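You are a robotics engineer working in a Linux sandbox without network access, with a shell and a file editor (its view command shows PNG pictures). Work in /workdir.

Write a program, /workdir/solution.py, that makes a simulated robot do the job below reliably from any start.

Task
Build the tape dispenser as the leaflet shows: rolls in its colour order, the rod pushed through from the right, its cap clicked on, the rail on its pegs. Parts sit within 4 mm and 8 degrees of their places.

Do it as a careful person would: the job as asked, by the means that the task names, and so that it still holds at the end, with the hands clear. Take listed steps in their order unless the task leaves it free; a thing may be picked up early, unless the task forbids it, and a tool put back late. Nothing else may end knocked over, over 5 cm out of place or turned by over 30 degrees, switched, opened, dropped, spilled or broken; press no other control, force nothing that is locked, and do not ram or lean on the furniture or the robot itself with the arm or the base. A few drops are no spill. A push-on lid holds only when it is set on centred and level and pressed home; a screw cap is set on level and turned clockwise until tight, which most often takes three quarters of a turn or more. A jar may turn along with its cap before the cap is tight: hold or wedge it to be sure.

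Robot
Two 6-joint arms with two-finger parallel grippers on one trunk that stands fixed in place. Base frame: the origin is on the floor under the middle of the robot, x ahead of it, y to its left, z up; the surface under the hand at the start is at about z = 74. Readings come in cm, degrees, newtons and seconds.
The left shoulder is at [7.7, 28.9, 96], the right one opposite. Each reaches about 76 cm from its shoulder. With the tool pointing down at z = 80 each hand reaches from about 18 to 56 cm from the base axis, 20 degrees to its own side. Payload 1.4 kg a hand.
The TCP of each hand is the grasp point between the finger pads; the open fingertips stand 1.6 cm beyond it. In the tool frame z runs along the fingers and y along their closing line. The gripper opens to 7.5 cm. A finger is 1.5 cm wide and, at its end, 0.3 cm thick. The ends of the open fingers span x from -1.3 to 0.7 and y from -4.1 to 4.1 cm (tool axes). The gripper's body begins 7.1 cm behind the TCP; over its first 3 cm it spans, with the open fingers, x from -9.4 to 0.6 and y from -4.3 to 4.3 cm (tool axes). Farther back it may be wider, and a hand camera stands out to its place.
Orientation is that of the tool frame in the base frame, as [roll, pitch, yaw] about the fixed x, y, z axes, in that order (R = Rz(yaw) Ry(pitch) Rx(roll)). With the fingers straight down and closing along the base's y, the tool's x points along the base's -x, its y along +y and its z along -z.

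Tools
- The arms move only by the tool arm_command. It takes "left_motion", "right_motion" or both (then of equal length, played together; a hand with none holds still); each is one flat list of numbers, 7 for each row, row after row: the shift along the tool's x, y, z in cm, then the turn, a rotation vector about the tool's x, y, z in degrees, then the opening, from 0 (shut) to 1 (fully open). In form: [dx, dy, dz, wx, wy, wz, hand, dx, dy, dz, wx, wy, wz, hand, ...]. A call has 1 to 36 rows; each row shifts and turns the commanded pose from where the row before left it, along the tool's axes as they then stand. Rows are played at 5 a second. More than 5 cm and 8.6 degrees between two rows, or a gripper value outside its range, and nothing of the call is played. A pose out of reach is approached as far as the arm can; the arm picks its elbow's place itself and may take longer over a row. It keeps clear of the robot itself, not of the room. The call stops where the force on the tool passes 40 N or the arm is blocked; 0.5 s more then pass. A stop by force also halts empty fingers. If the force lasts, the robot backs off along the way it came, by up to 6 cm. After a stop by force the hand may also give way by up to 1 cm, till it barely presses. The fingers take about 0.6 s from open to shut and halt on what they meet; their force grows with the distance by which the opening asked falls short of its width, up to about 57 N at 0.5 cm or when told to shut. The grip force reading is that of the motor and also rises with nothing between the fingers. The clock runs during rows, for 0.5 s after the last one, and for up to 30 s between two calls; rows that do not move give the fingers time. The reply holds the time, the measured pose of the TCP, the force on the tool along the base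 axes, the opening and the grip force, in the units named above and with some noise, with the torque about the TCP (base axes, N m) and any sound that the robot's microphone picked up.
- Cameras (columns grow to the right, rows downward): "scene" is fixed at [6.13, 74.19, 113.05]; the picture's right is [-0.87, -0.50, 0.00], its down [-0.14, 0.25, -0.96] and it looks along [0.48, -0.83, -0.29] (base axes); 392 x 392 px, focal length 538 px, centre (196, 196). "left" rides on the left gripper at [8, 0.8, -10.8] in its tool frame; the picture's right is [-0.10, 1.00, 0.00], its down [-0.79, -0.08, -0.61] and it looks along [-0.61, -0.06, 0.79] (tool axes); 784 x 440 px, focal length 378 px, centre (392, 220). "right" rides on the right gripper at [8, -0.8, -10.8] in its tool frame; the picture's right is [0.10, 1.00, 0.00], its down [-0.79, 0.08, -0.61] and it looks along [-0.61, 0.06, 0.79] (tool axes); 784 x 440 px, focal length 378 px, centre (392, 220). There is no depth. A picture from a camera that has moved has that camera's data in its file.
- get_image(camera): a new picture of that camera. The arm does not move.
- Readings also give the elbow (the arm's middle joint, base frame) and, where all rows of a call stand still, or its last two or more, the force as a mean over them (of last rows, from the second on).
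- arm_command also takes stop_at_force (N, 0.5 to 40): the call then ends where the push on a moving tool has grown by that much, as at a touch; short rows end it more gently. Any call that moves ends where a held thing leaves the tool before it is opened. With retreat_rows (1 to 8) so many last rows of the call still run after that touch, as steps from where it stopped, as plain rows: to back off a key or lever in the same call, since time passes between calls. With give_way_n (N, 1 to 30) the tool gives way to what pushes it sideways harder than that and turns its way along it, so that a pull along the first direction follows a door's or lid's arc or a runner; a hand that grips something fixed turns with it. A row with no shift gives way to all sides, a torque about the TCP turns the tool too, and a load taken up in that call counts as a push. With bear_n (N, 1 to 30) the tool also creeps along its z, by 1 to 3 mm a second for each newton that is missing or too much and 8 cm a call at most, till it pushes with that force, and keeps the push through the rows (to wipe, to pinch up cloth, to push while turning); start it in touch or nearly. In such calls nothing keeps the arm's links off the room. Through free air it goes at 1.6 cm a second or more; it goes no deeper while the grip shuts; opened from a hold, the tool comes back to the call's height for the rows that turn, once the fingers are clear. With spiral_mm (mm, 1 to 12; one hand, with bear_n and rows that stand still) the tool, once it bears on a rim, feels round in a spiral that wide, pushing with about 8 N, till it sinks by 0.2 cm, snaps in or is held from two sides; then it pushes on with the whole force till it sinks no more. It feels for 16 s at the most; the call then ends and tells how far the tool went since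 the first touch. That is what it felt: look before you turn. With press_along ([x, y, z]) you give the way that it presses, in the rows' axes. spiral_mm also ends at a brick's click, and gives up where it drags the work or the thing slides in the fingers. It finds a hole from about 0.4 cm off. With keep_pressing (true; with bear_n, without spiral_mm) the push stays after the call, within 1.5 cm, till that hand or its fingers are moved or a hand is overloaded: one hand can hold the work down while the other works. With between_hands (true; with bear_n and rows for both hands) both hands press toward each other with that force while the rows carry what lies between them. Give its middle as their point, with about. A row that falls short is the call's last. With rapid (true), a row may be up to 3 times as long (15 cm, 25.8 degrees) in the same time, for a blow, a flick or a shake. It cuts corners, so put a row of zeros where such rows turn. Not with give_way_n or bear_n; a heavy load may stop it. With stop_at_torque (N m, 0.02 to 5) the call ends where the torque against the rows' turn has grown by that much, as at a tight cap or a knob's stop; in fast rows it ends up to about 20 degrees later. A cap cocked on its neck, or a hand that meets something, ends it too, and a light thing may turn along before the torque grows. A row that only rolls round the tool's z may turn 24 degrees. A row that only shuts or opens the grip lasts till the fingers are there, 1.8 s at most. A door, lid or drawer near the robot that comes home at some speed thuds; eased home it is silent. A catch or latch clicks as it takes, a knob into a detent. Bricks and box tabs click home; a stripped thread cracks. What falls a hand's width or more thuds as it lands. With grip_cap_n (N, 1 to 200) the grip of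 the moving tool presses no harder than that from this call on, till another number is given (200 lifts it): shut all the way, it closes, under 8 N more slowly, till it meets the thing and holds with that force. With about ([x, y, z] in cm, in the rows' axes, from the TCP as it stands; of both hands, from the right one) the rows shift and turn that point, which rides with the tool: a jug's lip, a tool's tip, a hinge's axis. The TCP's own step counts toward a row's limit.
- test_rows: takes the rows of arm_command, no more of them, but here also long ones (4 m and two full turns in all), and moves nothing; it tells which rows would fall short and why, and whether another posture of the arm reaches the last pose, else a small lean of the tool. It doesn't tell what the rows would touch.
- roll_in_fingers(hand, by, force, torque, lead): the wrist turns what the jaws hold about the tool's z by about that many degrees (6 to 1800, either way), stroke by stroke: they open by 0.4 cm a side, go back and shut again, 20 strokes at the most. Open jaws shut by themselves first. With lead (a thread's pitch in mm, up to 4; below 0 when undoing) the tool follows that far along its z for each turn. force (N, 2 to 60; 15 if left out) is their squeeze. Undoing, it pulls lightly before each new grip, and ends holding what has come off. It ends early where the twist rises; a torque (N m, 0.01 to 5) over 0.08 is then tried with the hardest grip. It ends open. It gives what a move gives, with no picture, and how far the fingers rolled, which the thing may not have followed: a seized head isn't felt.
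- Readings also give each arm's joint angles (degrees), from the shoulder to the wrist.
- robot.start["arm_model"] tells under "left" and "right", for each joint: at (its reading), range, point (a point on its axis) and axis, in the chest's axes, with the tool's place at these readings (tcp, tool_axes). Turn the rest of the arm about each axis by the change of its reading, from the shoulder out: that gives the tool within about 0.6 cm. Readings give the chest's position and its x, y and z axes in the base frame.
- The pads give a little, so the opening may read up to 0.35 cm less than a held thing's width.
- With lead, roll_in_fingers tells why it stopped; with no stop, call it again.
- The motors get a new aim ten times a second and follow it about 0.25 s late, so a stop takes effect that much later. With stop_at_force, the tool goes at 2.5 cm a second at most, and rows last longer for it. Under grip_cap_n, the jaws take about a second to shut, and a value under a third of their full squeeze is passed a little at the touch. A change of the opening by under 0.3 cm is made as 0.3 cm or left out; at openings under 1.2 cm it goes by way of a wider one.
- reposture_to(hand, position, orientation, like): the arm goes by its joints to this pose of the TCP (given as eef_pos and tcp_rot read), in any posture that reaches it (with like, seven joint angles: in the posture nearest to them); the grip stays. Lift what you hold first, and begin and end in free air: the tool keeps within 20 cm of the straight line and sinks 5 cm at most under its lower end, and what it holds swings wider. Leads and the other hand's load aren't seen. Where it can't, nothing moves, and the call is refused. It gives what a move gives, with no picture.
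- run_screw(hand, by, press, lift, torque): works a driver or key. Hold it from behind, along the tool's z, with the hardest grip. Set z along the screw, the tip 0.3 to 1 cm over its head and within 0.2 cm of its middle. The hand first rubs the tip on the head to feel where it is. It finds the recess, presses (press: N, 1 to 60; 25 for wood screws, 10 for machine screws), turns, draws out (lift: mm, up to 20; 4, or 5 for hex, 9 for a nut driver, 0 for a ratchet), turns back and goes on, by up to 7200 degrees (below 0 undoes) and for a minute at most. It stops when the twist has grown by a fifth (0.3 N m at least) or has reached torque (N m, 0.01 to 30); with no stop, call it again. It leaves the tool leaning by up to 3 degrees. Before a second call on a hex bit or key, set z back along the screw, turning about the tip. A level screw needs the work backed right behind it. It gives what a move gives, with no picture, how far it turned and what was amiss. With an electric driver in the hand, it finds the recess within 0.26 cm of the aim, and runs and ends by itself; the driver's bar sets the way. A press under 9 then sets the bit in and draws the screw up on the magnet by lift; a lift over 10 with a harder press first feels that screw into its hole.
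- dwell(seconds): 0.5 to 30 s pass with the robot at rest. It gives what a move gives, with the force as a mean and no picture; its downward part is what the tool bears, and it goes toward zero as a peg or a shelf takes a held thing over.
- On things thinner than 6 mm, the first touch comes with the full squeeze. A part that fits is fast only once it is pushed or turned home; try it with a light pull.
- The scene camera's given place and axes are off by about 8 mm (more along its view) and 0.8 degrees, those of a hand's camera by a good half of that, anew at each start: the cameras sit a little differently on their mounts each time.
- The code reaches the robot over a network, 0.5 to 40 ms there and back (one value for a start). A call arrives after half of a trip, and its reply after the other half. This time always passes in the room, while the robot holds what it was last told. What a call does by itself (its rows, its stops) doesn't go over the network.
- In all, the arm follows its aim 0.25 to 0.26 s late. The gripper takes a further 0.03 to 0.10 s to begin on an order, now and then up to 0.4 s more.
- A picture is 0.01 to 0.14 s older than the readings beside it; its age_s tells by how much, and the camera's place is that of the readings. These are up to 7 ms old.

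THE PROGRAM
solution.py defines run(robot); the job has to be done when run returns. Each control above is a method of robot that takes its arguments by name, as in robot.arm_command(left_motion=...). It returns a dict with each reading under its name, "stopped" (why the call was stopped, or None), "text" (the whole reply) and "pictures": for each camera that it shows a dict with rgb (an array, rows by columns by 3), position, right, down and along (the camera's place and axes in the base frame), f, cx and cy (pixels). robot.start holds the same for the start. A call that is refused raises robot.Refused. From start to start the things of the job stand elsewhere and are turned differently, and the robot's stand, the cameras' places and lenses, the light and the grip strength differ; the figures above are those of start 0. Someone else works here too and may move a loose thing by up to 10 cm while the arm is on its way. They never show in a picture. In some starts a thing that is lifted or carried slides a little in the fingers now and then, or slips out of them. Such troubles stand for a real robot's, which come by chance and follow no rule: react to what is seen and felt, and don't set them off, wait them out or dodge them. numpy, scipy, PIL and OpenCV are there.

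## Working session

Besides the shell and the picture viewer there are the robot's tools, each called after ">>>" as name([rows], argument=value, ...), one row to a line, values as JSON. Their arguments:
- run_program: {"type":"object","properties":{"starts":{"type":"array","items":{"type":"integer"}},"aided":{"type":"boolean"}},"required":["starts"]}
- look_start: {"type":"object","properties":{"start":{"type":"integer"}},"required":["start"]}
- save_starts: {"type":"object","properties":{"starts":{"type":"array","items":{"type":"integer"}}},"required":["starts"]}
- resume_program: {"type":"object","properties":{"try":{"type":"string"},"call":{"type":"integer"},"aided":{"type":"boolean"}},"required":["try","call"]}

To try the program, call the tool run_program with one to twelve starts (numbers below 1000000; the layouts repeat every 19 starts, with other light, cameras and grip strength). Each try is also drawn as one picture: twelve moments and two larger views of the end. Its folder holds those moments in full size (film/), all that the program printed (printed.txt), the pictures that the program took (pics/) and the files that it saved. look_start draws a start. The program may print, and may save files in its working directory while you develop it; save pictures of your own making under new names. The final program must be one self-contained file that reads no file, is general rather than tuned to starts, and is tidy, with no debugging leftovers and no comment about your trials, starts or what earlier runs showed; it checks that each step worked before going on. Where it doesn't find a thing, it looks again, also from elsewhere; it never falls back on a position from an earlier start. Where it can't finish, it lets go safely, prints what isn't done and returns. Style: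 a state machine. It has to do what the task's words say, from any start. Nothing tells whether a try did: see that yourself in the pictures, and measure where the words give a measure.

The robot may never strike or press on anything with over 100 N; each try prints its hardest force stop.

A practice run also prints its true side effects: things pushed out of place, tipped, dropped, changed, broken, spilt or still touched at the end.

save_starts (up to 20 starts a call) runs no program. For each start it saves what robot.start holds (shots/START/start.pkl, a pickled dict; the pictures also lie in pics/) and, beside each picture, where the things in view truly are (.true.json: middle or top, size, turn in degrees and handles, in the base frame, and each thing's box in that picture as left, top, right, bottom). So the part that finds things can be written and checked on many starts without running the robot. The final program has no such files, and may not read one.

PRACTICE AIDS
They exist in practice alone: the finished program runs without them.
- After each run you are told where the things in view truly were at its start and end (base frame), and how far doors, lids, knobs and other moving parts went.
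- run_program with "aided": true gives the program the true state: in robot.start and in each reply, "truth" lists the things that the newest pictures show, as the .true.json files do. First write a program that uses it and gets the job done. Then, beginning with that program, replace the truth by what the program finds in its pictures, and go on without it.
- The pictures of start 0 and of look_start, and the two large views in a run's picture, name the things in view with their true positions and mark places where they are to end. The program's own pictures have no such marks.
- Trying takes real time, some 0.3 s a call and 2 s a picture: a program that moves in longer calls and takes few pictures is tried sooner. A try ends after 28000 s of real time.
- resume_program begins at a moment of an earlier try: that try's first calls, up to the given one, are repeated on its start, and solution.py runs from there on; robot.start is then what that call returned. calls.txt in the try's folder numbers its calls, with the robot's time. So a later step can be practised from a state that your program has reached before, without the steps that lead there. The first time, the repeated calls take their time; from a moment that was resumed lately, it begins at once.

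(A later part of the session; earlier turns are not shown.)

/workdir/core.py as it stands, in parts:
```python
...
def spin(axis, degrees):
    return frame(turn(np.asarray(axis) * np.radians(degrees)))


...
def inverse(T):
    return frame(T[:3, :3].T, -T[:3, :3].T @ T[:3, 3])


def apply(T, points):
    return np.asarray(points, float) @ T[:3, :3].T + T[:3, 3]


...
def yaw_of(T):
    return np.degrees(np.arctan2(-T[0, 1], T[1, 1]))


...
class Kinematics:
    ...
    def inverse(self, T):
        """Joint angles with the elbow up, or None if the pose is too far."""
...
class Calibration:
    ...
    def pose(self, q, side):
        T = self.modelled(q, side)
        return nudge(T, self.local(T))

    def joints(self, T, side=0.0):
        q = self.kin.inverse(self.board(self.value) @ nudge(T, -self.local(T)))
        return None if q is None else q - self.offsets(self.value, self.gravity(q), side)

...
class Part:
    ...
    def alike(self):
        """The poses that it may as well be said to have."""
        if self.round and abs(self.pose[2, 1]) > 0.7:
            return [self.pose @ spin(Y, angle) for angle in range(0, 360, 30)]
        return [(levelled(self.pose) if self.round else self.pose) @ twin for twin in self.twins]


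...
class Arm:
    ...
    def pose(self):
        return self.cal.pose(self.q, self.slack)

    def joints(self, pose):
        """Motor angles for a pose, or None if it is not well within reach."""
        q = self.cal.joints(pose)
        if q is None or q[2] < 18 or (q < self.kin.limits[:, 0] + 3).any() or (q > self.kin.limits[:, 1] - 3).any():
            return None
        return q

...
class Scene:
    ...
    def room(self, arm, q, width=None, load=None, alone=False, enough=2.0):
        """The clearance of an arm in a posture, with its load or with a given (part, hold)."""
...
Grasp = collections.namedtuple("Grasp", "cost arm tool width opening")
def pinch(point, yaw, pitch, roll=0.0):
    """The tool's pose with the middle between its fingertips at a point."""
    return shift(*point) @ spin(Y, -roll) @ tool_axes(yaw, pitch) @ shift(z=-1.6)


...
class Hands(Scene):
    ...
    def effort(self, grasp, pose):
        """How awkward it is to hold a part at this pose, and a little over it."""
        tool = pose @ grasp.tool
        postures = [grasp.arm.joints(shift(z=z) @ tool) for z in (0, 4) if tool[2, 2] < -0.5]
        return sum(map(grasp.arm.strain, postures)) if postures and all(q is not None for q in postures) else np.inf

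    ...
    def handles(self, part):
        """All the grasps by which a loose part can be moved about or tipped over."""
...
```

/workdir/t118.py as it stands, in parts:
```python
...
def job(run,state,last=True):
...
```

View /workdir/runs/117_start508/film.png

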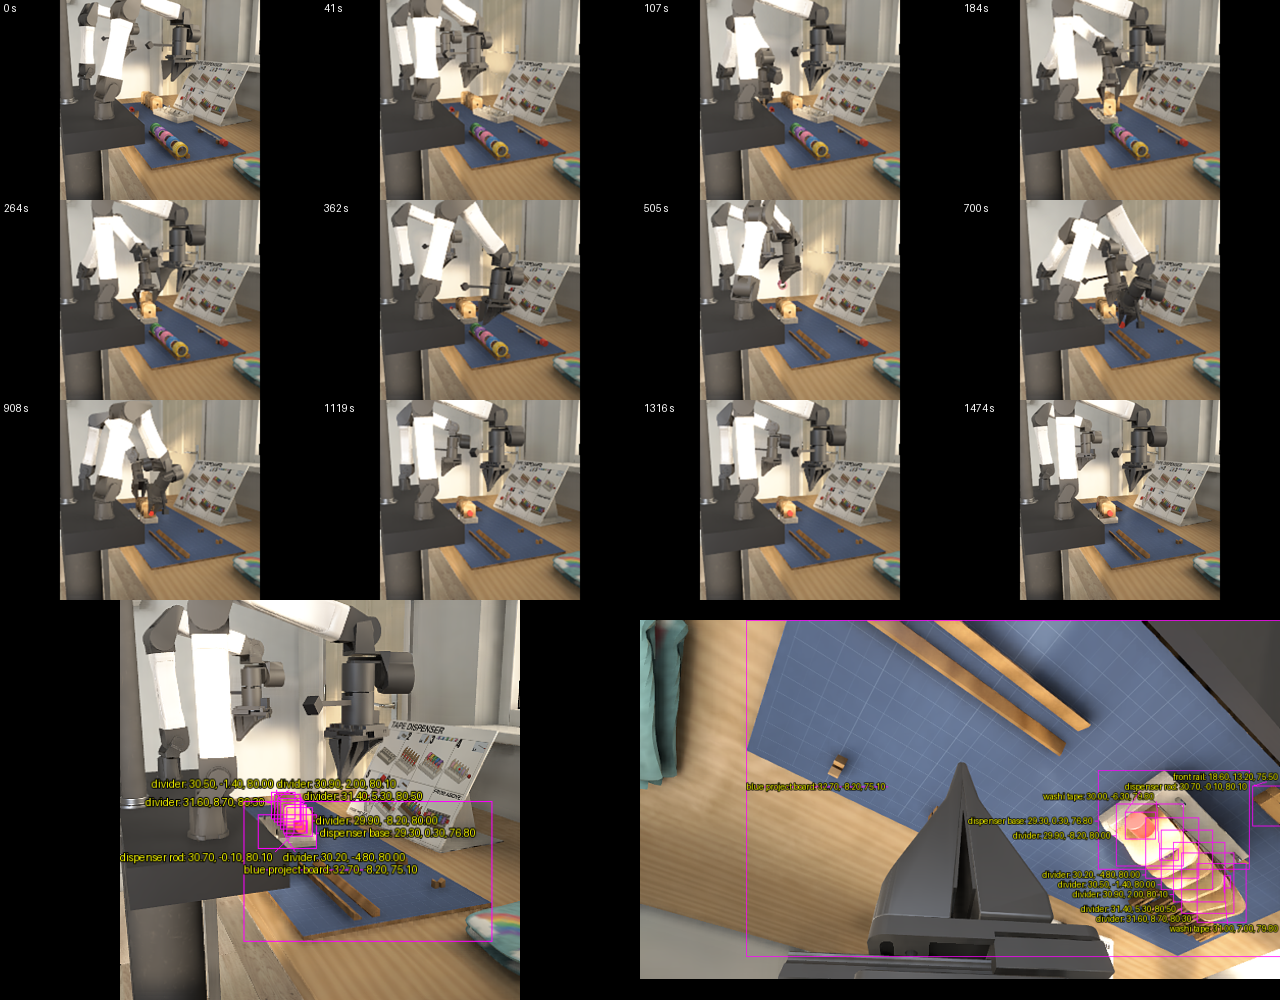

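```bash
cd /workdir && cat src/e_parts.py src/h_scene.py; cat t118.py
```

```text
# ---------------------------------------------------------------- the hand and the parts

OPEN = 7.5
FINGER_BACK = [(0.57, 0.3, 1.45), (0.57, 0.36, 0.92), (0.57, 0.6, -0.18), (0.57, 0.73, -0.88), (0.57, 0.95, -1.58),
               (0.57, 1.4, -2.58), (0.57, 1.8, -3.58), (0.57, 2.2, -4.58), (0.57, 2.42, -5.08)]
FINGER_BLADE = [(-0.68, 0.03, 1.5), (-1.08, 0.05, 1.12), (-1.53, 0.06, 0.59), (-2.18, 0.08, -0.03),
                (-2.73, 0.11, -0.73), (-3.38, 0.15, -1.38), (-4.08, 0.2, -2.23)]
FINGER = [[(x, y, z) for z, far, thick in levels for x, y in ((0.6, 0), (0.6, thick), (far, 0), (far, 0.3))]
          for levels in ([(1.6, -0.55, 0.3), (-1.2, -3.3, 0.8)],
                         [(-1.2, -3.3, 0.8), (-5.2, -7.0, 2.5), (-7.1, -9.4, 2.6)])]
FINGER_SOLIDS = {side: [Solid(np.array(points) * [1, side, 1]) for points in FINGER] for side in (1, -1)}
PALM = Solid(box((-9.4, 0.65), (-5.6, 5.6), (-10.5, -6.5)))
WRIST = Solid(apply(shift(x=-4.4) @ spin(X, 90), drum(3.8, -22, -10, 8)))
FOREARM = Solid(box((-26, 4), (-4, 4), (-5, 5)))
CAMERA = Solid(np.vstack([box((7.0, 10.2), (-2, 2), (-13.4, -10)), box((-2,), (-1, 1), (-13.4, -11.5))]))


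def finger_solids(tool, width):
    return [(solid, tool @ shift(y=side * width / 2)) for side in (1, -1) for solid in FINGER_SOLIDS[side]]


def hand_solids(tool, width):
    return finger_solids(tool, width) + [(PALM, tool), (WRIST, tool), (CAMERA, tool)]


def finger_outline(width):
    borders = []
    for side in (1, -1):
        back, blade = (np.array(path) * [1, side, 1] + side * width / 2 * Y for path in (FINGER_BACK, FINGER_BLADE))
        borders += [(back[::-side], X), (blade[::side], -side * Y)]
    return Shape("dark", [PALM.points - 9 * Z], borders=borders, spacing=0.15)


def bores(radius, half, sides=(1, -1)):
    return [(closed(ring(radius, side * half)[::side]), side * Y) for side in sides]


# Every part's frame has y along the rod and z up, as the part sits in the finished dispenser.
DECK, PITCH, AXIS_X, AXIS_Z, PEG_X, PEG_Y = 2.6, 3.42, 1.2, 5.12, -3.6, 7.5
TOP, ROLL_Z = AXIS_Z + 3.7, 5.02
SLOTS = PITCH * (2.5 - np.arange(6))
CRADLES = PITCH * (2 - np.arange(5))
ROD_SEAT, CAP_SEAT, RAIL_SEAT = shift(AXIS_X, -0.3, AXIS_Z), shift(AXIS_X, 9.95, AXIS_Z), shift(PEG_X, 0, DECK + 1.3)

# How far a part can be from where it is expected, along (cm) and about (degrees) its own axes.
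LEAN, HINGE = (0.12, 0.04, 0.1, 4, 0.5, 0.5), (0, 0, -3.1)   # a divider in its slot, and the point it leans about
STILL = (0.15, 0.15, 0, 0, 0, 0.7)                           # the base between two looks
ALONG = (0.1, 0.8, 0.02, 0, 0, 0.3)                          # a long part whose sides have been found
THREADED = (0.1, 0.4, 0.15, 0.4, 0, 0.4)                     # the rod in the holes
CAPPED = (0.1, 0.5, 0.15, 4, 0, 2)                           # the cap on the rod
CARRIED = (0.3, 0.3, 0.3, 1.5, 2, 1.5)                       # a part in the other hand
CRADLED = (0.15, 0.25, 0.15, 2, 0, 2)                        # a roll between its dividers
SEATED = (0.1, 0.2, 0.1, 1.5, 1, 0.5)                        # any other part that is in its place
ADRIFT = (0.35, 0.35, 0.35, 1, 1, 1)                         # on top of that, in a picture that lacks the mat's grid


def base_shape():
    wings = [[(AXIS_X + side * x, y + d, DECK + z) for x, z in ((0.9, 0), (2.25, 1.25), (2.47, 1.0), (1.5, 0))
              for d in (-1.25, 1.25)] for y in CRADLES for side in (1, -1)]
    pegs = [box((PEG_X - 0.3, PEG_X + 0.3), (y - 0.3, y + 0.3), (DECK, 4.1)) for y in (PEG_Y, -PEG_Y)]
    rim, foot, edgewise = DECK + 0.07, 0.18, 0.17 * Z   # the foot of a wall shows even where the wall hardly does
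    tops = ([(-1.75, -8.7), (-1.75, 8.7)], [(-1.75, 10), (-4.8, 10), (-4.8, -10), (-1.75, -10)],
            [(4.15, -10), (4.8, -10), (4.8, 10), (4.15, 10)])
    borders = [([(x, y, rim) for x, y in path], Z) for path in tops]
    borders += [([(-4.8, 10, foot), (-4.8, -10, foot)], edgewise - X)]
    for side in (1, -1):
        end = [(4.8, 10, rim), (4.8, 10, foot), (-4.8, 10, foot), (-4.8, 10, rim)]
        borders += [(np.array(end) * [side, side, 1], edgewise + side * Y),
                    ([(AXIS_X + x * side, 10 * side, DECK - 0.02) for x in (2.9, -2.9)], Z)]
        borders += [([(AXIS_X + x * side, y + 0.35 * side, DECK) for x in (-0.8, 0.8)], Z) for y in SLOTS]
    return Shape("white", [box((-4.8, 4.8), (-10, 10), (0, DECK))] + wings + pegs, borders=borders)


def divider_shape():
    corner = 1.4 * np.array([(np.cos(a), np.sin(a)) for a in np.radians(np.arange(0, 91, 18))]) + (1.4, 2.3)
    body = [(side * x, y, z) for x, z in [*corner, (2.8, -3.7)] for side in (1, -1) for y in (-0.25, 0.25)]
    return Shape("wood", [body], outlined=[0], borders=bores(0.6, 0.25), spacing=0.15)


def roll_shape(colour):
    return Shape(colour, [drum(2.2, -1.25, 1.25, 32)], outlined=[0], borders=bores(1.67, 1.25), spacing=0.2)


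BASE, DIVIDER = base_shape(), divider_shape()
CAP = Shape("red", [np.vstack([drum(1.2, -1.1, 0.95), ring(1.05, 1.1)])],
            outlined=[0], borders=bores(0.5, 1.1, [-1, -1]), spacing=0.1)
RAIL = Shape("wood", [box((-0.7, 0.7), (-8.92, 8.92), (-1.3, 1.3)), box((-0.15, 0.15), (-8.8, 8.8), (1.3, 1.7))],
             outlined=[0])
ROD = Shape(("red", "steel"), [np.vstack([ring(1.05, -10.7), drum(1.2, -10.55, -8.52)]),
                               np.vstack([drum(0.5, -8.52, 10.1), ring(0.25, 10.7)])],
            outlined=[0, 1], spacing=0.2)
ROSY = roll_shape("rosy")   # in warm light purple looks pink, so these two rolls are sought alike and then compared
ROLLS = {"pink": ROSY, **{colour: roll_shape(colour) for colour in ("yellow", "green", "blue")}, "purple": ROSY}

# The ways in which each part can rest: its pose over the mat, the turns to try, and the error of such a guess.
HALF_TURN, FULL_TURN = np.arange(0, 180, 5), np.arange(0, 360, 5)
BASE_RESTS = [(shift(), HALF_TURN, (0.7, 0.7, 0, 0, 0, 4))]
DIVIDER_RESTS = [(shift(z=3.7), (0,), (0.8, 0.4, 0.03, 0.5, 0, 2)),
                 (shift(z=3.7), HALF_TURN[::3], (0.5, 0.4, 0.05, 5, 0, 6)),
                 (shift(z=0.25) @ spin(X, 90), FULL_TURN[::3], (0.4, 0.01, 0.4, 0.2, 8, 0.2)),
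                 (shift(z=1.0) @ spin(X, 90), FULL_TURN[::3], (0.4, 0.4, 0.4, 6, 8, 6)),
                 (shift(z=4.0) @ spin(X, 90), FULL_TURN[::3], (0.4, 0.4, 0.4, 8, 8, 8)),
                 (shift(z=5.7), HALF_TURN[::3], (0.5, 0.5, 0.5, 12, 3, 6)),
                 (shift(z=2.8) @ spin(Y, 90), FULL_TURN[::3], (0.05, 0.4, 0.5, 6, 0.5, 5))]
ROLL_RESTS = [(shift(z=2.4), (0,), (0.8, 0.4, 0.08, 0, 0, 3)),
              (shift(z=2.25), HALF_TURN[::3], (0.5, 0.4, 0.1, 0, 0, 9)),
              (shift(z=1.25) @ spin(X, 90), (0,), (0.4, 0.05, 0.4, 1, 0, 1)),
              (shift(z=2.2) @ spin(X, 90), (0,), (0.4, 0.5, 0.4, 15, 0, 15)),
              (shift(z=10.1) @ spin(X, 90), (0,), (0.4, 0.3, 0.4, 8, 0, 8))]
CAP_RESTS = [(shift(z=1.3), FULL_TURN[:18:3], (0.55, 0.4, 0.1, 0, 0, 12)),
             (shift(z=1.1) @ spin(X, 90), (0,), (0.4, 0.03, 0.4, 0, 0, 0))]
ROD_RESTS = [(shift(z=1.4), FULL_TURN, (0.5, 0.7, 0.02, 0.1, 0, 3)),
             (shift(z=0.87) @ spin(X, -2.1), FULL_TURN, (0.5, 0.7, 0.1, 1, 0, 3))]
RAIL_RESTS = [(shift(z=1.3), HALF_TURN, (0.5, 0.7, 0, 0, 0, 3)),
              (shift(z=0.7) @ spin(Y, 90), FULL_TURN, (0, 0.7, 0.5, 3, 0, 0)),
              (shift(z=DECK + 1.9), HALF_TURN, (0.4, 0.7, 0.5, 3, 2, 2))]


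class Part:
    """A part and what is known of it: its pose on the board and, once built in, its seat on the base.

    Its place is the seat that it is meant to have, from when a hand sets out to put it there.
    Twins are the turns that leave it the same; guises those that leave its outline the same.
    `lies` tells in which of its rests it can be put on the bare mat.
    """

    def __init__(self, name, shape, rests, twins=(), guises=(), rack=None, lies=(0,)):
        self.name, self.shape, self.rests, self.lies = name, shape, rests, [rests[i][0] for i in lies]
        self.rack = rack and box((-rack[0], rack[0]), (-rack[1], rack[1]), (0, rack[2]))
        self.twins, self.guises = [shift(), *twins], [shift(), *guises]
        self.pose, self.spread, self.seat, self.place, self.round = None, None, None, None, False

    def laid(self):
        """How it is put on the mat: as it lies now if that will do, or else in the first of its lies."""
        return next((lie for lie in self.lies if abs(lie[2, :3] @ self.pose[2, :3]) > 0.7), self.lies[0])

    def alike(self):
        """The poses that it may as well be said to have."""
        if self.round and abs(self.pose[2, 1]) > 0.7:
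            return [self.pose @ spin(Y, angle) for angle in range(0, 360, 30)]
        return [(levelled(self.pose) if self.round else self.pose) @ twin for twin in self.twins]


# ---------------------------------------------------------------- the scene

# The leaflet leans back on a stand: its sheet, the room that it takes, and all the room in which it may stand.
SHEET = Shape("white", [apply(spin(Y, 25), box((0, 0.3), (-21, 21), (0, 29.7)))], outlined=[0], spacing=1.0)
STAND = Solid([(x + 0.47 * z, y, z) for x in (-0.5, 13) for y in (-21.5, 21.5) for z in (-0.3, 28)])
BEHIND = Solid([(x + 0.5 * z, y, z) for x in (19, 32) for y in (-32, 30) for z in (-1, 29)])
BESIDE = [Solid(box((-17, 32), (side * 47, side * 75), (-1, 6))) for side in (1, -1)]
TRUNK = [Solid(box((-20, 13), (-45, 45), (60, 89))), Solid(box((-20, 10), (-45, 45), (89, 105)))]


def lowest(bodies):
    return min(apply(T, solid.points)[:, 2].min() for solid, T in bodies)


def highest(bodies):
    return max(apply(T, solid.points)[:, 2].max() for solid, T in bodies)


class Scene:
    """Both arms and what is known of the things round them."""

    def __init__(self, robot):
        self.left, self.right = self.arms = Arm(robot, "left"), Arm(robot, "right")
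        self.racks, self.leaflet, self.mixed = [], (BEHIND, shift()), False
        self.base = Part("base", BASE, BASE_RESTS, guises=[spin(Z, 180)])
        rolled = [spin(Z, yaw) @ spin(Y, angle) for angle in (0, 15, 30) for yaw in (0, 180)][1:]
        self.rolls = [Part(colour + " roll", shape, ROLL_RESTS, rolled, rack=(2.4, 2.8, 1.3), lies=[1])
                      for colour, shape in ROLLS.items()]
        self.rod = Part("rod", ROD, ROD_RESTS, rack=(1.0, 8.0, 1.4), lies=[1])
        self.cap = Part("cap", CAP, CAP_RESTS, guises=[spin(Z, a) for a in (90, 180, 270)], rack=(1.3, 1.3, 0.7))
        self.dividers = [Part("divider", DIVIDER, DIVIDER_RESTS, [spin(Z, 180)], rack=(3.2, 0.9, 0.95), lies=[1, 2])
                         for _ in SLOTS]
        self.rail = Part("rail", RAIL, RAIL_RESTS, [spin(Z, 180)], lies=[0, 1])
        for part in (*self.rolls, self.rod, self.cap):
            part.round = True
        self.parts = [self.base, *self.rolls, self.rod, self.cap, *self.dividers, self.rail]

    def other(self, arm):
        return self.right if arm is self.left else self.left

    def bodies(self, without=(), racks=True):
        """The solids of all parts whose place is known, and of the racks."""
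        return [body for part in self.parts if part.pose is not None and part not in without
                for body in part.shape.at(part.pose)] + self.racks * racks

    def room(self, arm, q, width=None, load=None, alone=False, enough=2.0):
        """The clearance of an arm in a posture, with its load or with a given (part, hold)."""
        part, hold = load or (arm.load, arm.hold)
        *hand, forearm = arm.solids(q, width)
        hand += part.shape.at(arm.cal.pose(q, arm.slack) @ hold) if part else []
        fixed = [self.leaflet] + [(solid, shift()) for solid in BESIDE]
        points = np.vstack([apply(T, solid.points) for solid, T in hand])
        least = min(enough, (points[:, 2] - ground(points)).min())
        least = clearance(hand + [forearm], self.bodies([part]) + fixed, least)
        if not alone:
            least = clearance(hand + [forearm], self.other(arm).solids(), least + 2) - 2
        return clearance(hand, [(solid, arm.cal.robot) for solid in TRUNK], least + 1.5) - 1.5

    def height(self, arm, q):
        """How far the fingers or their load are over the mat."""
        tool = arm.cal.pose(q, arm.slack)
        return lowest(finger_solids(tool, arm.width) + (arm.load.shape.at(tool @ arm.hold) if arm.load else []))

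    def passable(self, arm, route, width, margin):
        """Whether the swings from posture to posture keep clear, and high except near their two ends."""
        ends = [(arm.kin.forward(q)[:3, 3], self.room(arm, q, width), self.height(arm, q))
                for q in (route[0], route[-1])]
        for a, b in zip(route, route[1:]):
            far, angle = apart(arm.kin.forward(a), arm.kin.forward(b))
            for s in np.linspace(0, 1, int(far / 1.5 + angle / 6) + 3)[1:]:
                q, need, high = a + s * (b - a), margin, 9.5
                for tip, room, height in ends:
                    away = arm.kin.forward(q)[:3, 3] - tip
                    need = min(need, room - 0.25 + 0.15 * np.linalg.norm(away))
                    high = min(high, height - 2.5 + np.linalg.norm(away[:2]))
                if self.height(arm, q) < high or self.room(arm, q, width, enough=need + 0.1) < need:
                    return False
        return True

    def nearest(self, arm, pose):
        """A posture in free air at this pose, or as near to it as the arm reaches."""
        easy = apply(arm.cal.robot, (31, 26 * arm.side, 93))
        for s in np.linspace(0, 1, 11):
            q = arm.joints(frame(pose[:3, :3], pose[:3, 3] + s * (easy - pose[:3, 3])))
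            if q is not None and self.room(arm, q) > 1.5:
                return q
        return None

    def travel(self, arm, goal, opening=None):
        """Swings an arm to a posture, over whatever is in the way."""
        if goal is None:
            raise Trouble("a pose is out of reach")
        width = max(arm.width, opening or 0)
        here, there = arm.pose, arm.cal.pose(goal, arm.slack)
        routes, detours = [[]], []
        for height in (10.5, 14, 18):
            up, over = (self.nearest(arm, shift(z=max(height - self.height(arm, q), 0)) @ T)
                        for q, T in ((arm.q, here), (goal, there)))
            routes += [[up], [over], [up, over]]
            if up is not None and over is not None:
                halfway = shift(z=7) @ arm.cal.pose((up + over) / 2, arm.slack)
                detours += [[up, self.nearest(arm, pose), over] for pose in (halfway, self.parked(arm))]
        for margin, route in itertools.product((1.5, 0.8), routes + detours):
            if all(q is not None for q in route) and self.passable(arm, [arm.q, *route, goal], width, margin):
                stopped = arm.swing(*route, goal, opening=opening)
                if stopped:
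                    raise Trouble("the %s arm was stopped on its way: %s" % (arm.hand, stopped))
                return
        raise Trouble("the %s arm has no clear way" % arm.hand)

    def parked(self, arm):
        return arm.cal.robot @ shift(27, 36 * arm.side, 96) @ tool_axes(-30 * arm.side)

    def park(self, arm):
        q = self.nearest(arm, self.parked(arm))
        if q is None or np.abs(q - arm.q).max() > 5:
            self.travel(arm, q)

    def watch(self, arm, target, yaw, pitch, distance, origin=None):
        """Brings a camera to where it sees a point of the base, or of another frame, clear of the fingers."""
        origin = self.base.pose if origin is None else origin
        axes = (origin @ tool_axes(yaw, pitch))[:3, :3]
        eye = apply(origin, target) - distance * axes @ arm.mount[:3, :3] @ unit(np.array([0, -0.3, 1]))
        self.travel(arm, self.nearest(arm, frame(axes, eye - axes @ arm.mount[:3, 3])), None if arm.load else 0)

    def observe(self, arm, target, yaw, pitch, distance):
        """Looks at a point of the base, again more steeply and from farther off till the mat's grid is clear."""
        for attempt in range(3):
            with contextlib.suppress(Trouble):
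                self.watch(arm, target, yaw * (1 - 0.15 * attempt), pitch - 8 * attempt, distance + 2 * attempt)
                view = self.look(arm)
                if view.fixed:
                    return view
        raise Trouble("the %s camera gets no clear view of the base" % arm.hand)

    def spot(self, x, y, yaw=0.0):
        """A pose on the mat, given by its place before the robot."""
        return flat(*apply(self.left.cal.robot, (x, y, 0))[:2], yaw)

    def look(self, arm, free=True):
        view = arm.look(free)
        view.fingers += self.other(arm).solids()
        KEEP.append(dict(jpg=cv2.imencode('.png', view.raw.astype(np.uint8))[1], f=view.f, pose=view.pose, fixed=view.fixed, tool=view.tool, width=arm.width, hand=arm.hand, parts=[p.pose for p in self.parts]))  #dev
        note('look', len(KEEP) - 1, arm.hand, view.fixed, arm.cal.rest[:3], arm.reply['time'])  #dev
        return view

    def fit(self, part, expected, spread, views, pivot=(0, 0, 0)):
        spread = np.array(spread) * [1, 1, 1, 1, not part.round, 1]
        riders = [rider for rider in self.parts if rider.seat is not None and part is self.base]
        others = self.bodies([part, *riders])
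        others += [body for rider in riders for body in rider.shape.at(expected @ rider.seat)]
        return Fit(part.shape, expected, spread, [view for view in views if view.fixed] or views, others, pivot)

    def book(self, part, pose):
        part.pose = pose
        if part.seat is not None:
            part.seat = inverse(self.base.pose) @ pose

    def set_base(self, pose):
        self.base.pose = pose
        for part in self.parts:
            if part.seat is not None:
                part.pose = None if pose is None else pose @ part.seat

    def best_guise(self, part, guess, spread, views):
        return max((self.fit(part, guess @ guise, spread, views) for guise in part.guises),
                   key=lambda fit: (fit.support - 0.6) * fit.count if fit.support > 0.6 else fit.support - 0.6)

    def lost(self):
        return [part for part in self.parts if part.pose is None and part.seat is None]

    def search(self, views, least, margin):
        """Finds in these pictures the parts whose place is not known; each find explains what it hides.

        What can roll is also looked for within the margin round the board.
        """
        fresh, rosy = [], [roll for roll in self.rolls if roll.shape is ROSY]
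        self.mixed |= all(roll.pose is None and roll.seat is None for roll in rosy)
        for threshold in (0.75, 0.64, 0.6, least, least):
            for shape in dict.fromkeys(part.shape for part in self.lost()):
                fresh += self.search_shape(shape, views, threshold, margin)
                self.set_base(self.base.pose)
        for part in fresh:
            part.pose = self.fit(part, part.pose, np.array(part.spread) / 2, views).pose
        self.set_base(self.base.pose)
        if self.mixed and all(roll.pose is not None for roll in rosy):
            self.tell_apart(*rosy, views)
        if self.leaflet[0] is BEHIND and clearance(self.bodies(racks=False), [self.leaflet], 2) < 1.5:
            self.find_leaflet(views)

    def tell_apart(self, pink, purple, views):
        """Of the two rosy rolls, the bluer is the purple one."""
        def blueness(roll):
            points = apply(roll.pose, drum(1.9, -0.5, 0.5))
            violet, rosy = (sum(view.likeness(colour, view.project(points)).sum() for view in views)
                            for colour in ("violet", "rosy"))
            return violet / (rosy + 1)

        note("rosy", blueness(pink), blueness(purple))  #dev
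        if blueness(pink) > blueness(purple):
            pink.pose, pink.spread, purple.pose, purple.spread = purple.pose, purple.spread, pink.pose, pink.spread
        self.mixed = False

    def find_leaflet(self, views):
        """Measures where the leaflet stands, so that a hand can go close to it."""
        guesses = (flat(x, y, yaw, -0.5) for x, y, yaw in box((21, 24), (-8, -3, 2, 7), (-10, -3, 4, 11)))
        fits = (Fit(SHEET, guess, (1.2, 2, 0.1, 0, 0.5, 3), views) for guess in guesses)
        fit = max(fits, key=lambda fit: fit.evidence)
        note("sheet", fit.pose[:3, 3], yaw_of(fit.pose), fit.support, fit.count)  #dev
        if fit.sure:
            self.leaflet = STAND, fit.pose

    def search_shape(self, shape, views, threshold, margin):
        missing = [part for part in self.lost() if part.shape is shape]
        found, finds, part = [], [], missing[0]
        for unusual, (rest, yaws, spread) in enumerate(part.rests):
            count = (2 if unusual else 6) + 2 * len(missing)
            for guess in candidates(views, shape, rest, yaws, count, self.bodies(racks=False), margin * part.round):
                fit = self.best_guise(part, guess, spread, views)
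                found += [(fit.support - 0.08 * bool(unusual), fit.pose, spread)] * (fit.count > 50)
        for support, pose, spread in sorted(found, key=lambda item: -item[0]):
            others = self.bodies([self.base] * int(pose[2, 3] > DECK + 1.2), racks=False)
            if missing and support > threshold and clearance(shape.at(pose), others, 0) > -0.25:
                finds.append(missing.pop())
                finds[-1].pose, finds[-1].spread, finds[-1].place = pose, spread, None
                note("found", part.name, pose[:3, 3], round(yaw_of(pose), 1), support, threshold)  #dev
        return finds


import pickle,glob,base64,collections,sys
import core
from core import *
exec(open('xdev.py').read())
def job(run,state,last=True):
    C=pickle.load(open(glob.glob('/workdir/runs/%s*'%run)[0]+'/ck.pkl','rb'))
    c=[c for c in C if c['state']==state][-1 if last else 0]
    globals()['CKPT']=base64.b64encode(pickle.dumps(c))
    class R: Refused=KeyError
    R.start=dict(c['start']);R.start['time']=c['time']
    P=Proxy(R);J,_=restore(P)
    for a,d in zip(J.arms,c['arms']): a.__dict__.update(d['f'])
    return J
if __name__=='__main__':
    J=job('114_start508','set_rail');print(J.left.kin.limits.T)
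    for arm in J.arms[:1]:
        o=J.other(arm);rows=[]
        for yaw,pitch in itertools.product((90,-90),(-20,0,20)):
            tool=spin(Y,-90)@pinch((0.2,6*arm.side,-0.35),yaw,pitch)
            tk=pinch((0,-1.25*o.side,0.55),-90*o.side,15)
            gap=clearance(hand_solids(tool,4.6),hand_solids(tk,3.0),5)
            best=[]
            for x,y,z,turn_,tilt in itertools.product((34,38,42,46),(-6,0,6,12),(15,),(0,-20,-40),(0,15)):
                shown=shift(z=z)@J.spot(x,y*arm.side,turn_*arm.side)@spin(Y,tilt)
                q=arm.joints(shown@tool);qs=[o.joints(shift(z=h)@shown@tk) for h in(0,3.5)]
                if q is None or any(v is None for v in qs): continue
                best.append((round(arm.strain(q)+sum(map(o.strain,qs)),2),x,y,turn_,tilt,round(J.room(arm,q,3,(J.rail,inverse(tool)),True,4),1),q.round().tolist()))
            print(arm.hand,yaw,pitch,'gap %.1f'%gap,len(best));[print('   ',b) for b in sorted(best)[:4]]
```

```bash
cd /workdir && cat > t119.py <<'E'
from t118 import *
J=job('117_start508','turn_rail',False)
print(J.rail.pose.round(2), apply(inverse(J.left.cal.robot),J.rail.pose[:3,3]))
print('base',J.base.pose[:3,3],yaw_of(J.base.pose))
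grasps = [Grasp(0, arm, spin(Y, -90) @ pinch((0.2, 7 * arm.side, -0.35), yaw * arm.side, pitch), 2.9, 4.6)
          for arm in J.arms for yaw, pitch in ((90, -20), (90, 0), (-90, 20))]
for name,gs in(('turn',grasps),('handles',J.handles(J.rail)[12:])):
  for g in gs:
    for p in J.rail.alike():
        t=p@g.tool
        if t[2,2]>-0.5: continue
        q=g.arm.joints(t)
        print(name,g.arm.hand,t[:3,3].round(1),t[:3,2].round(2),'eff %.2f'%J.effort(g,p),None if q is None else round(J.room(g.arm,q,g.opening,alone=True,enough=2),2))
E
python3 t119.py; ls runs | tail -60 | tr '\n' ' '; for d in runs/*/ck.pkl; do echo -n "$(dirname $d | cut -d/ -f2) "; done | tr ' ' '\n' | tail -50 | tr '\n' ' '
```

```text
[[  0.     0.01   1.   -13.89]
 [  0.     1.    -0.01  21.36]
 [ -1.     0.     0.     0.7 ]
 [  0.     0.     0.     1.  ]] [19.79 13.5  75.47]
base [-3.28  8.57  0.  ] -4.151961576821356
turn left [-13.6  28.9   1.9] [-0.   -0.34 -0.94] eff 0.56 -0.32
turn left [-13.6  28.4   2. ] [ 0.  0. -1.] eff 0.85 -0.29
turn left [-13.6  28.9   1.9] [-0.   -0.34 -0.94] eff 0.24 -0.25
turn right [-13.8  13.8   1.9] [ 0.    0.34 -0.94] eff inf None
turn right [-13.8  14.4   2. ] [-0. -0. -1.] eff inf None
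turn right [-13.8  13.8   1.9] [ 0.    0.34 -0.94] eff 0.00 -2.74
handles left [-13.7  21.6   1.9] [-0.   -0.17 -0.98] eff inf None
handles left [-13.7  21.1   1.9] [ 0.    0.17 -0.98] eff inf None
handles left [-13.7  20.6   1.7] [ 0.    0.5  -0.87] eff inf None
handles left [-13.7  21.1   1.9] [ 0.    0.17 -0.98] eff 0.00 -0.12
handles left [-13.7  21.6   1.9] [-0.   -0.17 -0.98] eff 0.00 -0.16
handles left [-13.7  22.2   1.7] [-0.   -0.5  -0.87] eff 0.19 -0.2
handles right [-13.7  21.6   1.9] [-0.   -0.17 -0.98] eff inf -2.7
handles right [-13.7  21.1   1.9] [ 0.    0.17 -0.98] eff 0.00 -2.72
handles right [-13.7  20.6   1.7] [ 0.    0.5  -0.87] eff 0.00 -2.73
handles right [-13.7  21.1   1.9] [ 0.    0.17 -0.98] eff inf None
handles right [-13.7  21.6   1.9] [-0.   -0.17 -0.98] eff inf None
handles right [-13.7  22.2   1.7] [-0.   -0.5  -0.87] eff inf None
098_start178 098_start179 098_start180 098_start181 098_start182 098_start183 099_start184 099_start185 099_start186 099_start187 099_start188 099_start189 099_start190 099_start191 099_start192 099_start193 099_start194 099_start195 101_start195 110_start195 110_start277 110_start403 110_start412 110_start417 110_start432 110_start461 110_start467 110_start476 110_start508 110_start538 110_start552 111_start195 112_start461 113_start508 114_start508 115_start461 115_start508 115_start600 115_start601 115_start602 115_start603 115_start604 115_start605 115_start606 115_start607 115_start608 115_start609 116_start604 116_start610 116_start611 116_start612 116_start613 116_start614 116_start615 116_start616 116_start617 116_start618 116_start619 116_start620 117_start508 082_start120 082_start121 082_start122 082_start123 083_start115 084_start115 085_start115 086_start124 086_start125 086_start126 086_start127 086_start128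 086_start129 086_start130 086_start131 086_start132 086_start133 086_start134 086_start135 088_start140 088_start147 095_start133 097_start160 097_start161 097_start162 097_start163 097_start164 097_start165 097_start166 097_start167 097_start168 097_start169 097_start170 097_start171 110_start195 110_start277 110_start403 110_start412 110_start417 110_start432 110_start461 110_start467 110_start476 110_start508 110_start538 110_start552 112_start461 113_start508 114_start508 117_start508 
```

```bash
cd /workdir && cat src/f_arm.py
```

```text
# ---------------------------------------------------------------- one arm

FRICTION = np.array([0.23, 0.65, 0.56, 0.35, 0.43, 0.45])   # degrees by which each joint trails its aim
STIFFNESS = np.array([80.0, 80, 80, 11, 10, 10])            # N m per radian
FLEX = 0.022                                                 # cm for each newton that the motors do not see
HELD_UP = 6.0                                                # degrees of lag that no load explains
PLAY = 0.15
BOARD_GUESS = (36.0, 0.0, 74.8)


def tool_axes(yaw=0.0, pitch=0.0, roll=0.0):
    """Fingers down with the camera on the near side, then leaned forward, sideways and turned."""
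    return spin(Z, yaw) @ spin(X, roll) @ spin(Y, 180 - pitch)


def eased(count):
    return (1 - np.cos(np.pi * np.arange(1, count + 1) / count)) / 2


class Lag:
    """By how many degrees each joint trails its aim: a bias from loads, and friction against its motion."""

    SCATTER = np.array([0.05] * 3 + [0.0027] * 3)   # of the tool, from one stop to the next

    def __init__(self):
        self.bias, self.friction = np.zeros(6), FRICTION.copy()
        self.cov = np.diag(np.repeat([0.5, 0.12], 6)) ** 2

    def at(self, lead):
        return self.bias + self.friction * lead

    def lead(self, lag):
        return np.clip((lag - self.bias) / self.friction, -1, 1)

    def doubt(self, bias, friction=0.0):
        self.cov = self.cov + np.diag(np.repeat([bias, friction], 6)) ** 2

    def learn(self, lead, lag, jacobian):
        """Takes in the lag of the joints that were sliding when a move ended."""
        spread = np.linalg.pinv(jacobian) * self.SCATTER
        scatter, sliding = spread @ spread.T, np.abs(lead) == 1
        self.cov[:6, :6] += 0.2 * scatter
        H = np.c_[np.eye(6), np.diag(lead)][sliding]
        noise = (scatter + 0.002 * np.eye(6))[sliding][:, sliding]
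        gain = self.cov @ H.T @ np.linalg.inv(H @ self.cov @ H.T + noise)
        step = gain @ (lag - self.at(lead))[sliding]
        self.bias = self.bias + step[:6]
        self.friction = np.clip(self.friction + step[6:], 0.3 * FRICTION, 2.5 * FRICTION)
        self.cov = self.cov - gain @ H @ self.cov


def send(paths, **options):
    """Plays joint aims and openings on one arm or both; tells why the motion was cut short, if it was."""
    arms = list(paths)
    for first in range(0, len(paths[arms[0]]), 36):
        pieces = {arm: path[first:first + 36] for arm, path in paths.items()}
        reply = arms[0].robot.arm_command(**{arm.hand + "_motion": arm.rows(pieces[arm]) for arm in arms}, **options)
        for arm in arms:
            arm.aim, arm.opening = pieces[arm][-1]
            arm.read(reply)
        for arm in arms: TRACE.append(dict(hand=arm.hand, aims=np.array([p[0] for p in paths[arm][first:first + 36]]), q=arm.q, bias=np.c_[arm.lag.bias, arm.lag.friction], f=reply[arm.hand + "_wrist_force"], t=reply[arm.hand + "_ft_torque"], load=arm.load and arm.load.name, time=reply["time"], text=reply["text"], J=arm.kin.jacobian(arm.q)))  #dev
        if reply["stopped"] or "short" in reply["text"]:
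            note("STOP", reply["stopped"], reply["text"][:200])  #dev
            for arm in arms:
                arm.resync()
            return reply["stopped"] or "fell short"
    return None


class Arm:
    """A hand with its camera. Poses are the true ones, in the board's frame."""

    def __init__(self, robot, hand):
        self.robot, self.hand, self.side = robot, hand, 1 if hand == "left" else -1
        self.kin = Kinematics(robot.start, hand)
        self.cal = Calibration(self.kin, BOARD_GUESS)
        self.q, self.slack, self.lag = None, np.zeros(6), Lag()
        self.mount, self.gain = None, 1.0
        self.load, self.hold, self.grasp, self.origin = None, None, None, None
        self.read(robot.start)
        self.aim, self.opening = self.q, min(self.width, OPEN)

    def read(self, reply):
        roll, pitch, yaw = reply[self.hand + "_tcp_rot"]
        self.reading = shift(*reply[self.hand + "_eef_pos"]) @ spin(Z, yaw) @ spin(Y, pitch) @ spin(X, roll)
        rounded, q = np.array(reply[self.hand + "_joint angles"])[JOINTS], self.kin.inverse(self.reading)
        q = rounded if q is None or np.abs(q - rounded).max() > 3 else q
        if self.q is not None:
            self.slack = np.clip(self.slack + (q - self.q) / PLAY, -1, 1)
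        self.q, self.reply, self.width = q, reply, reply[self.hand + "_gripper_width"]

    def resync(self):
        self.aim = self.q + self.lag.at(0)
        self.lag.doubt(0.5)

    @property
    def pose(self):
        return self.cal.pose(self.q, self.slack)

    def joints(self, pose):
        """Motor angles for a pose, or None if it is not well within reach."""
        q = self.cal.joints(pose)
        if q is None or q[2] < 18 or (q < self.kin.limits[:, 0] + 3).any() or (q > self.kin.limits[:, 1] - 3).any():
            return None
        return q

    def strain(self, q):
        """How awkward a posture is: 0 when easy, about 1 near a limit."""
        room = np.minimum(q - self.kin.limits[:, 0], self.kin.limits[:, 1] - q)
        return (np.maximum(1 - room / 20, 0) ** 2).sum() + max((55 - q[2]) / 37, 0) ** 2

    def solids(self, q=None, width=None):
        """The hand and the forearm."""
        q = self.q if q is None else q
        tool, points, axes = self.kin.chain(q)
        along = unit(points[3] - points[2])
        forearm = inverse(tool) @ frame(np.array([along, axes[2], cross(along, axes[2])]).T, points[3])
        pose = self.cal.pose(q, self.slack)
        return hand_solids(pose, self.width if width is None else width) + [(FOREARM, pose @ forearm)]

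    def rows(self, path):
        numbers, before = [], self.aim
        for aim, opening in path:
            step = inverse(self.kin.forward(before)) @ self.kin.forward(aim)
            numbers += [*step[:3, 3], *np.degrees(rotvec(step[:3, :3])), min(max(opening / OPEN, 0), 1)]
            before = aim
        return [float(n) for n in numbers]

    def play(self, aims, opening=None, **options):
        opening = self.opening if opening is None else opening
        return send({self: [(aim, opening) for aim in aims]}, **options)

    def relax(self):
        """Takes the aim back to where the arm is, so that it presses on nothing."""
        way = self.q + self.lag.at(0) - self.aim
        self.play([self.aim + s * way for s in np.linspace(0, 1, int(np.abs(way).sum() / 7) + 2)[1:]])

    def led(self, path):
        """Aims that run ahead of a joint path by as much as each joint trails, and the joints' last directions."""
        lead, aims = self.lag.lead(self.aim - self.q), []
        for before, q in zip([self.q, *path], path):
            lead = np.clip(lead + (q - before) / 0.08, -1, 1)
            aims.append(q + self.lag.at(lead))
        return aims, lead

    def follow(self, path, opening=None, free=True, **options):
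        """Moves along a joint path and comes to rest. A move in free air teaches the lag."""
        start, (aims, lead) = self.q, self.led(path)
        stopped = self.play(aims + aims[-1:], opening, **options)
        way = np.abs(self.q - start).max()
        self.lag.doubt(min(0.01 + 0.015 * way, 0.4), min(0.005 + 0.003 * way, 0.06))
        if free and not stopped:
            if np.abs(self.aim - self.q).max() > HELD_UP:
                self.relax()
                raise Trouble("the %s hand has met something on its way" % self.hand)
            driven = ((path[-1] - np.array([start, *path])) * lead).max(0) > 0.7
            self.lag.learn(lead * driven, self.aim - self.q, self.kin.jacobian(self.q))
            if not self.load and np.abs(self.lag.bias).max() > 2.5:   # more than any sag: a stop has put the aim off
                self.aim, self.lag.bias = self.aim - self.lag.bias, np.zeros(6)
        return stopped

    def swing(self, *goals, opening=None, speed=16.0):
        """Moves every joint evenly to its goal, from one posture to the next."""
        path = []
        for start, goal in zip((self.q, *goals), goals):
            poses = [self.kin.forward(start + s * (goal - start)) for s in np.linspace(0, 1, 7)]
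            far, angle = 6 * np.max([apart(a, b) for a, b in zip(poses, poses[1:])], axis=0)
            path += [start + s * (goal - start) for s in eased(int(np.pi / 2 * max(far * 5 / speed, angle / 7)) + 2)]
        return self.follow(path, opening)

    def through(self, poses):
        """The joint path through poses, of which the first is about the present one."""
        path = [self.cal.joints(pose, self.slack) for pose in poses]
        if any(q is None for q in path):
            raise Trouble("a move is out of reach")
        return [q + (self.q - path[0]) * s for q, s in zip(path, np.linspace(1, 0, len(path)))][1:]

    def line(self, goal, speed=4.0, opening=None, **options):
        return self.follow(self.through([self.pose, *between(self.pose, goal, speed)]), opening, **options)

    def reach(self, goal, tolerance):
        """Goes straight to a pose in free air, again if a load makes the hand fall short of it."""
        for _ in range(4):
            if apart(self.pose, goal)[0] > tolerance:
                self.line(goal)

    def arrive(self, goal, way=-1.5 * Z):
        """Comes to a pose along a way, with a run-up for every joint: only that makes the stop repeatable."""
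        start, end = (self.cal.joints(pose) for pose in (shift(*-way) @ goal, goal))
        if start is None or end is None:
            raise Trouble("a move is out of reach")
        side = np.where(end - start > -0.2, 1, -1)
        run, end = side * np.maximum(np.abs(end - start), 1.0), self.cal.joints(goal, side)
        back = end - run - self.q
        path = [self.q + s * back for s in eased(int(np.abs(back).max() / 2) + 2)]
        return self.follow(path + [end - s * run for s in np.linspace(1, 0, 5)])

    def grip(self, opening, force=200):
        self.play([self.aim], opening, grip_cap_n=force)

    def picture(self):
        return View(self.robot.get_image(camera=self.hand)["pictures"][self.hand], self.gain)

    def find_mount(self, view, least):
        """Finds where the camera truly sits on the hand, if that share of the open fingers' outline shows."""
        view.pose = inverse(self.reading) @ view.given
        fit = Fit(finger_outline(self.width), np.eye(4), [0.45] * 3 + [0.4] * 3, [view])
        note("mount", self.hand, fit.support, difference(np.eye(4), fit.pose) * [1, 1, 1, 57, 57, 57])  #dev
        if fit.support > least:
            self.mount = inverse(fit.pose) @ view.pose

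    def look(self, free=True):
        """A picture with the camera's true pose. In free air it also teaches the calibration."""
        view, back = self.picture(), inverse(self.mount)
        view.stand(self.pose, self.mount, self.width)
        fix = grid_fix(view, view.pose)
        if fix is not None:
            fix = self.whole_cells(view, fix)
        if fix is not None:
            view.stand(fix @ back, self.mount, self.width)
            view.fixed, self.gain = True, np.sqrt(self.gain * view.gain)
            if free:
                self.cal.learn(self.q, self.slack, view.tool)
            self.cal.pin(self.q, self.slack, view.tool)
        return view

    def whole_cells(self, view, fix):
        """Settles which grid cells are in view, by the calibration and by the board's rims."""
        cells = [None, None]
        for _ in range(2 if self.cal.anchor is not None else 0):
            steps = [range(-2, 3) if cell is None else [cell] for cell in cells]
            options = [shift(GRID * i, GRID * j) @ fix for i, j in itertools.product(*steps)]
            misfit = self.cal.misfit(self.q, self.slack, [T @ inverse(self.mount) for T in options])
            best, second = np.sort([*misfit, np.inf])[:2]
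            if best < self.cal.GATE and second > 2 * best + 10:
                return options[misfit.argmin()]
            cells = edge_cells(view, fix)
        cells = edge_cells(view, fix)
        return None if None in cells else shift(GRID * cells[0], GRID * cells[1]) @ fix


class Push:
    """A hand that bears along a line through a point of its tool, with the give of its joints made up for."""

    def __init__(self, arm, origin, point, way):
        self.arm, self.origin, self.point, self.way = arm, origin, np.asarray(point, float), way
        self.force, self.trim = 0.0, np.zeros(6)

    @property
    def depth(self):
        """How far the hand has come beyond its origin."""
        return self.way @ (apply(self.arm.pose, self.point) - apply(self.origin, self.point)) - FLEX * self.force

    def posture(self, depth):
        q = self.arm.cal.joints(shift(*(depth + FLEX * self.force) * self.way) @ self.origin, self.arm.slack)
        if q is None:
            raise Trouble("a push is out of reach")
        return q

    def give(self, q):
        """The degrees by which each joint gives under one newton."""
        way = self.way @ self.arm.cal.robot[:3, :3]
        lever = self.arm.kin.forward(q)[:3, :3] @ self.point
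        return np.degrees(np.degrees(np.r_[way, cross(lever, way)] @ self.arm.kin.jacobian(q)) / 100 / STIFFNESS)

    def path(self, depth):
        """Rows toward a depth, which also take out what the hand is off its line."""
        arm, q = self.arm, self.posture(depth)
        self.trim = 0.8 * self.trim + 0.6 * (self.posture(self.depth) - arm.q)
        goal = q + arm.lag.at(0) + self.force * self.give(q) + self.trim
        return [(arm.aim + s * (goal - arm.aim), arm.opening) for s in (1 / 3, 2 / 3, 1)]


class Weight(Push):
    """A push that holds a thing down; how deep the hand is tells nothing about the work."""

    depth = 0.0


class Press:
    """One hand drives along its line while the other, if there is one, stands its ground against it."""

    def __init__(self, driver, anvil=None, balance=0.0):
        self.driver, self.anvil, self.balance = driver, anvil, balance
        self.snapped, self.force, self.short = False, 0.0, 0.0

    @property
    def backed(self):
        return self.anvil.depth if self.anvil else 0.0

    def step(self, depth):
        paths = {self.driver.arm: self.driver.path(depth)}
        if self.anvil:
            self.anvil.force = self.driver.force + self.balance
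            paths[self.anvil.arm] = self.anvil.path(0)
        stopped, leeway = send(paths), 4 + self.driver.force / 4
        self.balance = np.clip(self.balance - 1.6 * self.backed, -leeway, leeway)
        self.snapped |= any(sound in self.driver.arm.reply["text"] for sound in ("snap", "click"))
        note("  vice %.1f %.1f  %.2f %.2f" % (self.driver.force, self.balance, self.driver.depth, self.backed), *[(difference(shift(*p.depth * p.way) @ p.origin, p.arm.pose) * [1, 1, 1, 57, 57, 57])[[0, 2, 3, 5]] for p in (self.driver, self.anvil) if p], self.driver.arm.reply[self.driver.arm.hand + "_wrist_force"], "SNAP" * self.snapped)  #dev
        if stopped:
            self.driver.force = self.balance = 0.0
        return stopped

    def close(self, depth, rate, most, known=0.0):
        """Presses on to a depth, a snap or the most force, then eases off; keeps that force and the shortfall.

        The force grows by up to that rate in each step in which the hand falls behind, and faster
        while it is under one that is known to be needed.
        """
        driver = self.driver
        for _ in range(100):
            before = driver.depth
            if self.step(min(before + 0.8, depth + 0.3 - self.backed)):
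                break
            if driver.depth + self.backed > depth or self.snapped or driver.force > most:
                break
            gain = max(rate, (known - driver.force) / 2)
            driver.force = max(driver.force + gain * max(1 - (driver.depth - before) / 0.6, -1.5), 0)
        reached, balance = driver.depth, self.balance
        self.force, self.short = driver.force, depth - reached - self.backed
        note("pressed %d steps %.1f N short %.2f" % (_, self.force, self.short), self.snapped)  #dev
        tru(driver.arm, "end")  #dev
        for share in np.linspace(1, 0, int(self.force / 5) + 2)[1:]:
            driver.force, self.balance = share * self.force, share * balance
            if self.step(reached):
                break
        for push in filter(None, (driver, self.anvil)):
            push.arm.lag.doubt(0.5)
```

```bash
cd /workdir && cat runs/116_start612/printed.txt | head -20; ls runs/116_start612; cat runs/116_start611/printed.txt | head; for r in 110_start277 110_start403 110_start412 110_start417 110_start432 110_start467 110_start476 110_start538 110_start552 112_start461; do echo $r $(grep "^== set_rail" runs/$r/log.txt | head -1) $(grep "chose rail" runs/$r/log.txt | tail -1) $(grep -c TROUBLE runs/$r/log.txt); done; cat xdrop.py xland.py
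```

```text
place_base: the base is not in the fingers
place_base: the base is not where it was
set_rail: the left arm was stopped on its way: stopped in row 5 (left hand): the held thing left the tool; the commanded pose is now the measured one
set_rail: there is no way to carry the rail
set_rail: there is no way to carry the rail
set_rail: there is no way to carry the rail
set_rail: there is no way to carry the rail
set_rail: there is no way to carry the rail
set_rail: there is no way to carry the rail
Not done: the rail is not built in.
calls.txt
film
film.png
pics
printed.txt
solution.py
place_base: the base is not in the fingers
set_divider: the left arm was stopped on its way: stopped in row 19 (left hand): the held thing left the tool; the commanded pose is now the measured one
survey: the divider is not to be seen
survey: the divider is not to be seen
survey: the divider is not to be seen
survey: the divider is not to be seen
survey: the divider is not to be seen
survey: the divider is not to be seen
Not done: the pink roll is not built in; the yellow roll is not built in; the green roll is not built in; the blue roll is not built in; the purple roll is not built in; the rod is not built in; the cap is not built in; the divider is not built in; the rail is not built in; the rod is not home; the cap is not clicked on.
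110_start277 == set_rail call 507 t 842.60 chose rail left 0.17 0.17 0
110_start403 == set_rail call 575 t 973.60 chose rail left 0.17 0.17 0
110_start412 == set_rail call 510 t 892.10 chose rail left 0.17 0.17 0
110_start417 == set_rail call 514 t 864.30 chose rail left 0.17 0.17 0
110_start432 == set_rail call 511 t 855.10 chose rail left 0.17 0.17 0
110_start467 == set_rail call 546 t 924.20 chose rail left 0.17 0.17 0
110_start476 == set_rail call 571 t 972.90 chose rail left 0.17 0.17 1
110_start538 == set_rail call 544 t 913.70 chose rail left 0.17 0.17 0
110_start552 == set_rail call 620 t 1069.50 chose rail left 0.17 0.17 2
112_start461 == set_rail call 660 t 1164.20 chose rail left 1.08 1.07 1
class Dropped(Exception): pass
def arm_dropper(J,rng,which,stop=False):
    """practice only: opens the hand part-way through the first swing with each listed part"""
    follow=Arm.follow;done=[]
    def f(arm,path,opening=None,free=True,**o):
        p=arm.load
        if p is not None and p.seat is None and p not in done and which(p) and len(path)>12 and apart(arm.kin.forward(path[0]),arm.kin.forward(path[-1]))[0]>6:
            done.append(p);n=int(len(path)*rng.uniform(.15,.95));aims,_=arm.led(path)
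            send({arm:[(a,arm.opening if i<n-2 else min(arm.grasp.width+1.5,7.5)) for i,a in enumerate(aims[:n+2])]});arm.resync()
            note('DROP',p.name,n/len(path),arm.pose[:3,3])
            arm.width=0
            if stop: raise Dropped
            raise Trouble('dropped')
        return follow(arm,path,opening,free,**o)
    Arm.follow=f
def landed(J):
    T={}
    for a in J.arms:
        for x in a.robot.get_image(camera=a.hand).get('truth',[])+a.robot.get_image(camera='scene').get('truth',[]): T[tuple(x['centre'])]=x
    for x in T.values():
        if x['name'] in('divider','washi tape','end cap','front rail','dispenser rod'): note('AT',x['name'],apply(J.left.cal.robot,x['centre']),x['yaw'],x.get('tilt'))
def experiment(J,state):
    arm_dropper(J,np.random.default_rng(SEED),lambda p:True,True)
    for st,parts in(('set_divider',J.dividers),('set_roll',J.rolls)):
        for i in range(len(parts)):
            if all(p.seat is not None for p in parts): break
            try: getattr(J,st)()
            except Dropped:
                a=[a for a in J.arms if a.load][0];p=a.load;a.load=None;a.grip(0);J.lift_clear(a)
                p.seat=shift(AXIS_X,SLOTS[5-sum(d.seat is not None for d in parts)],AXIS_Z) if st=='set_divider' else shift(AXIS_X,0,AXIS_Z)
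                p.place=p.seat;p.pose=J.base.pose@p.seat;gone.append(p)
            except Trouble as t: note('TROUBLE',t);break
    for p in gone: p.seat=p.pose=None
    checkpoint(J,'survey')
    try: J.survey()
    except Trouble as t: note('TROUBLE',t)
    landed(J)
gone=[]
```

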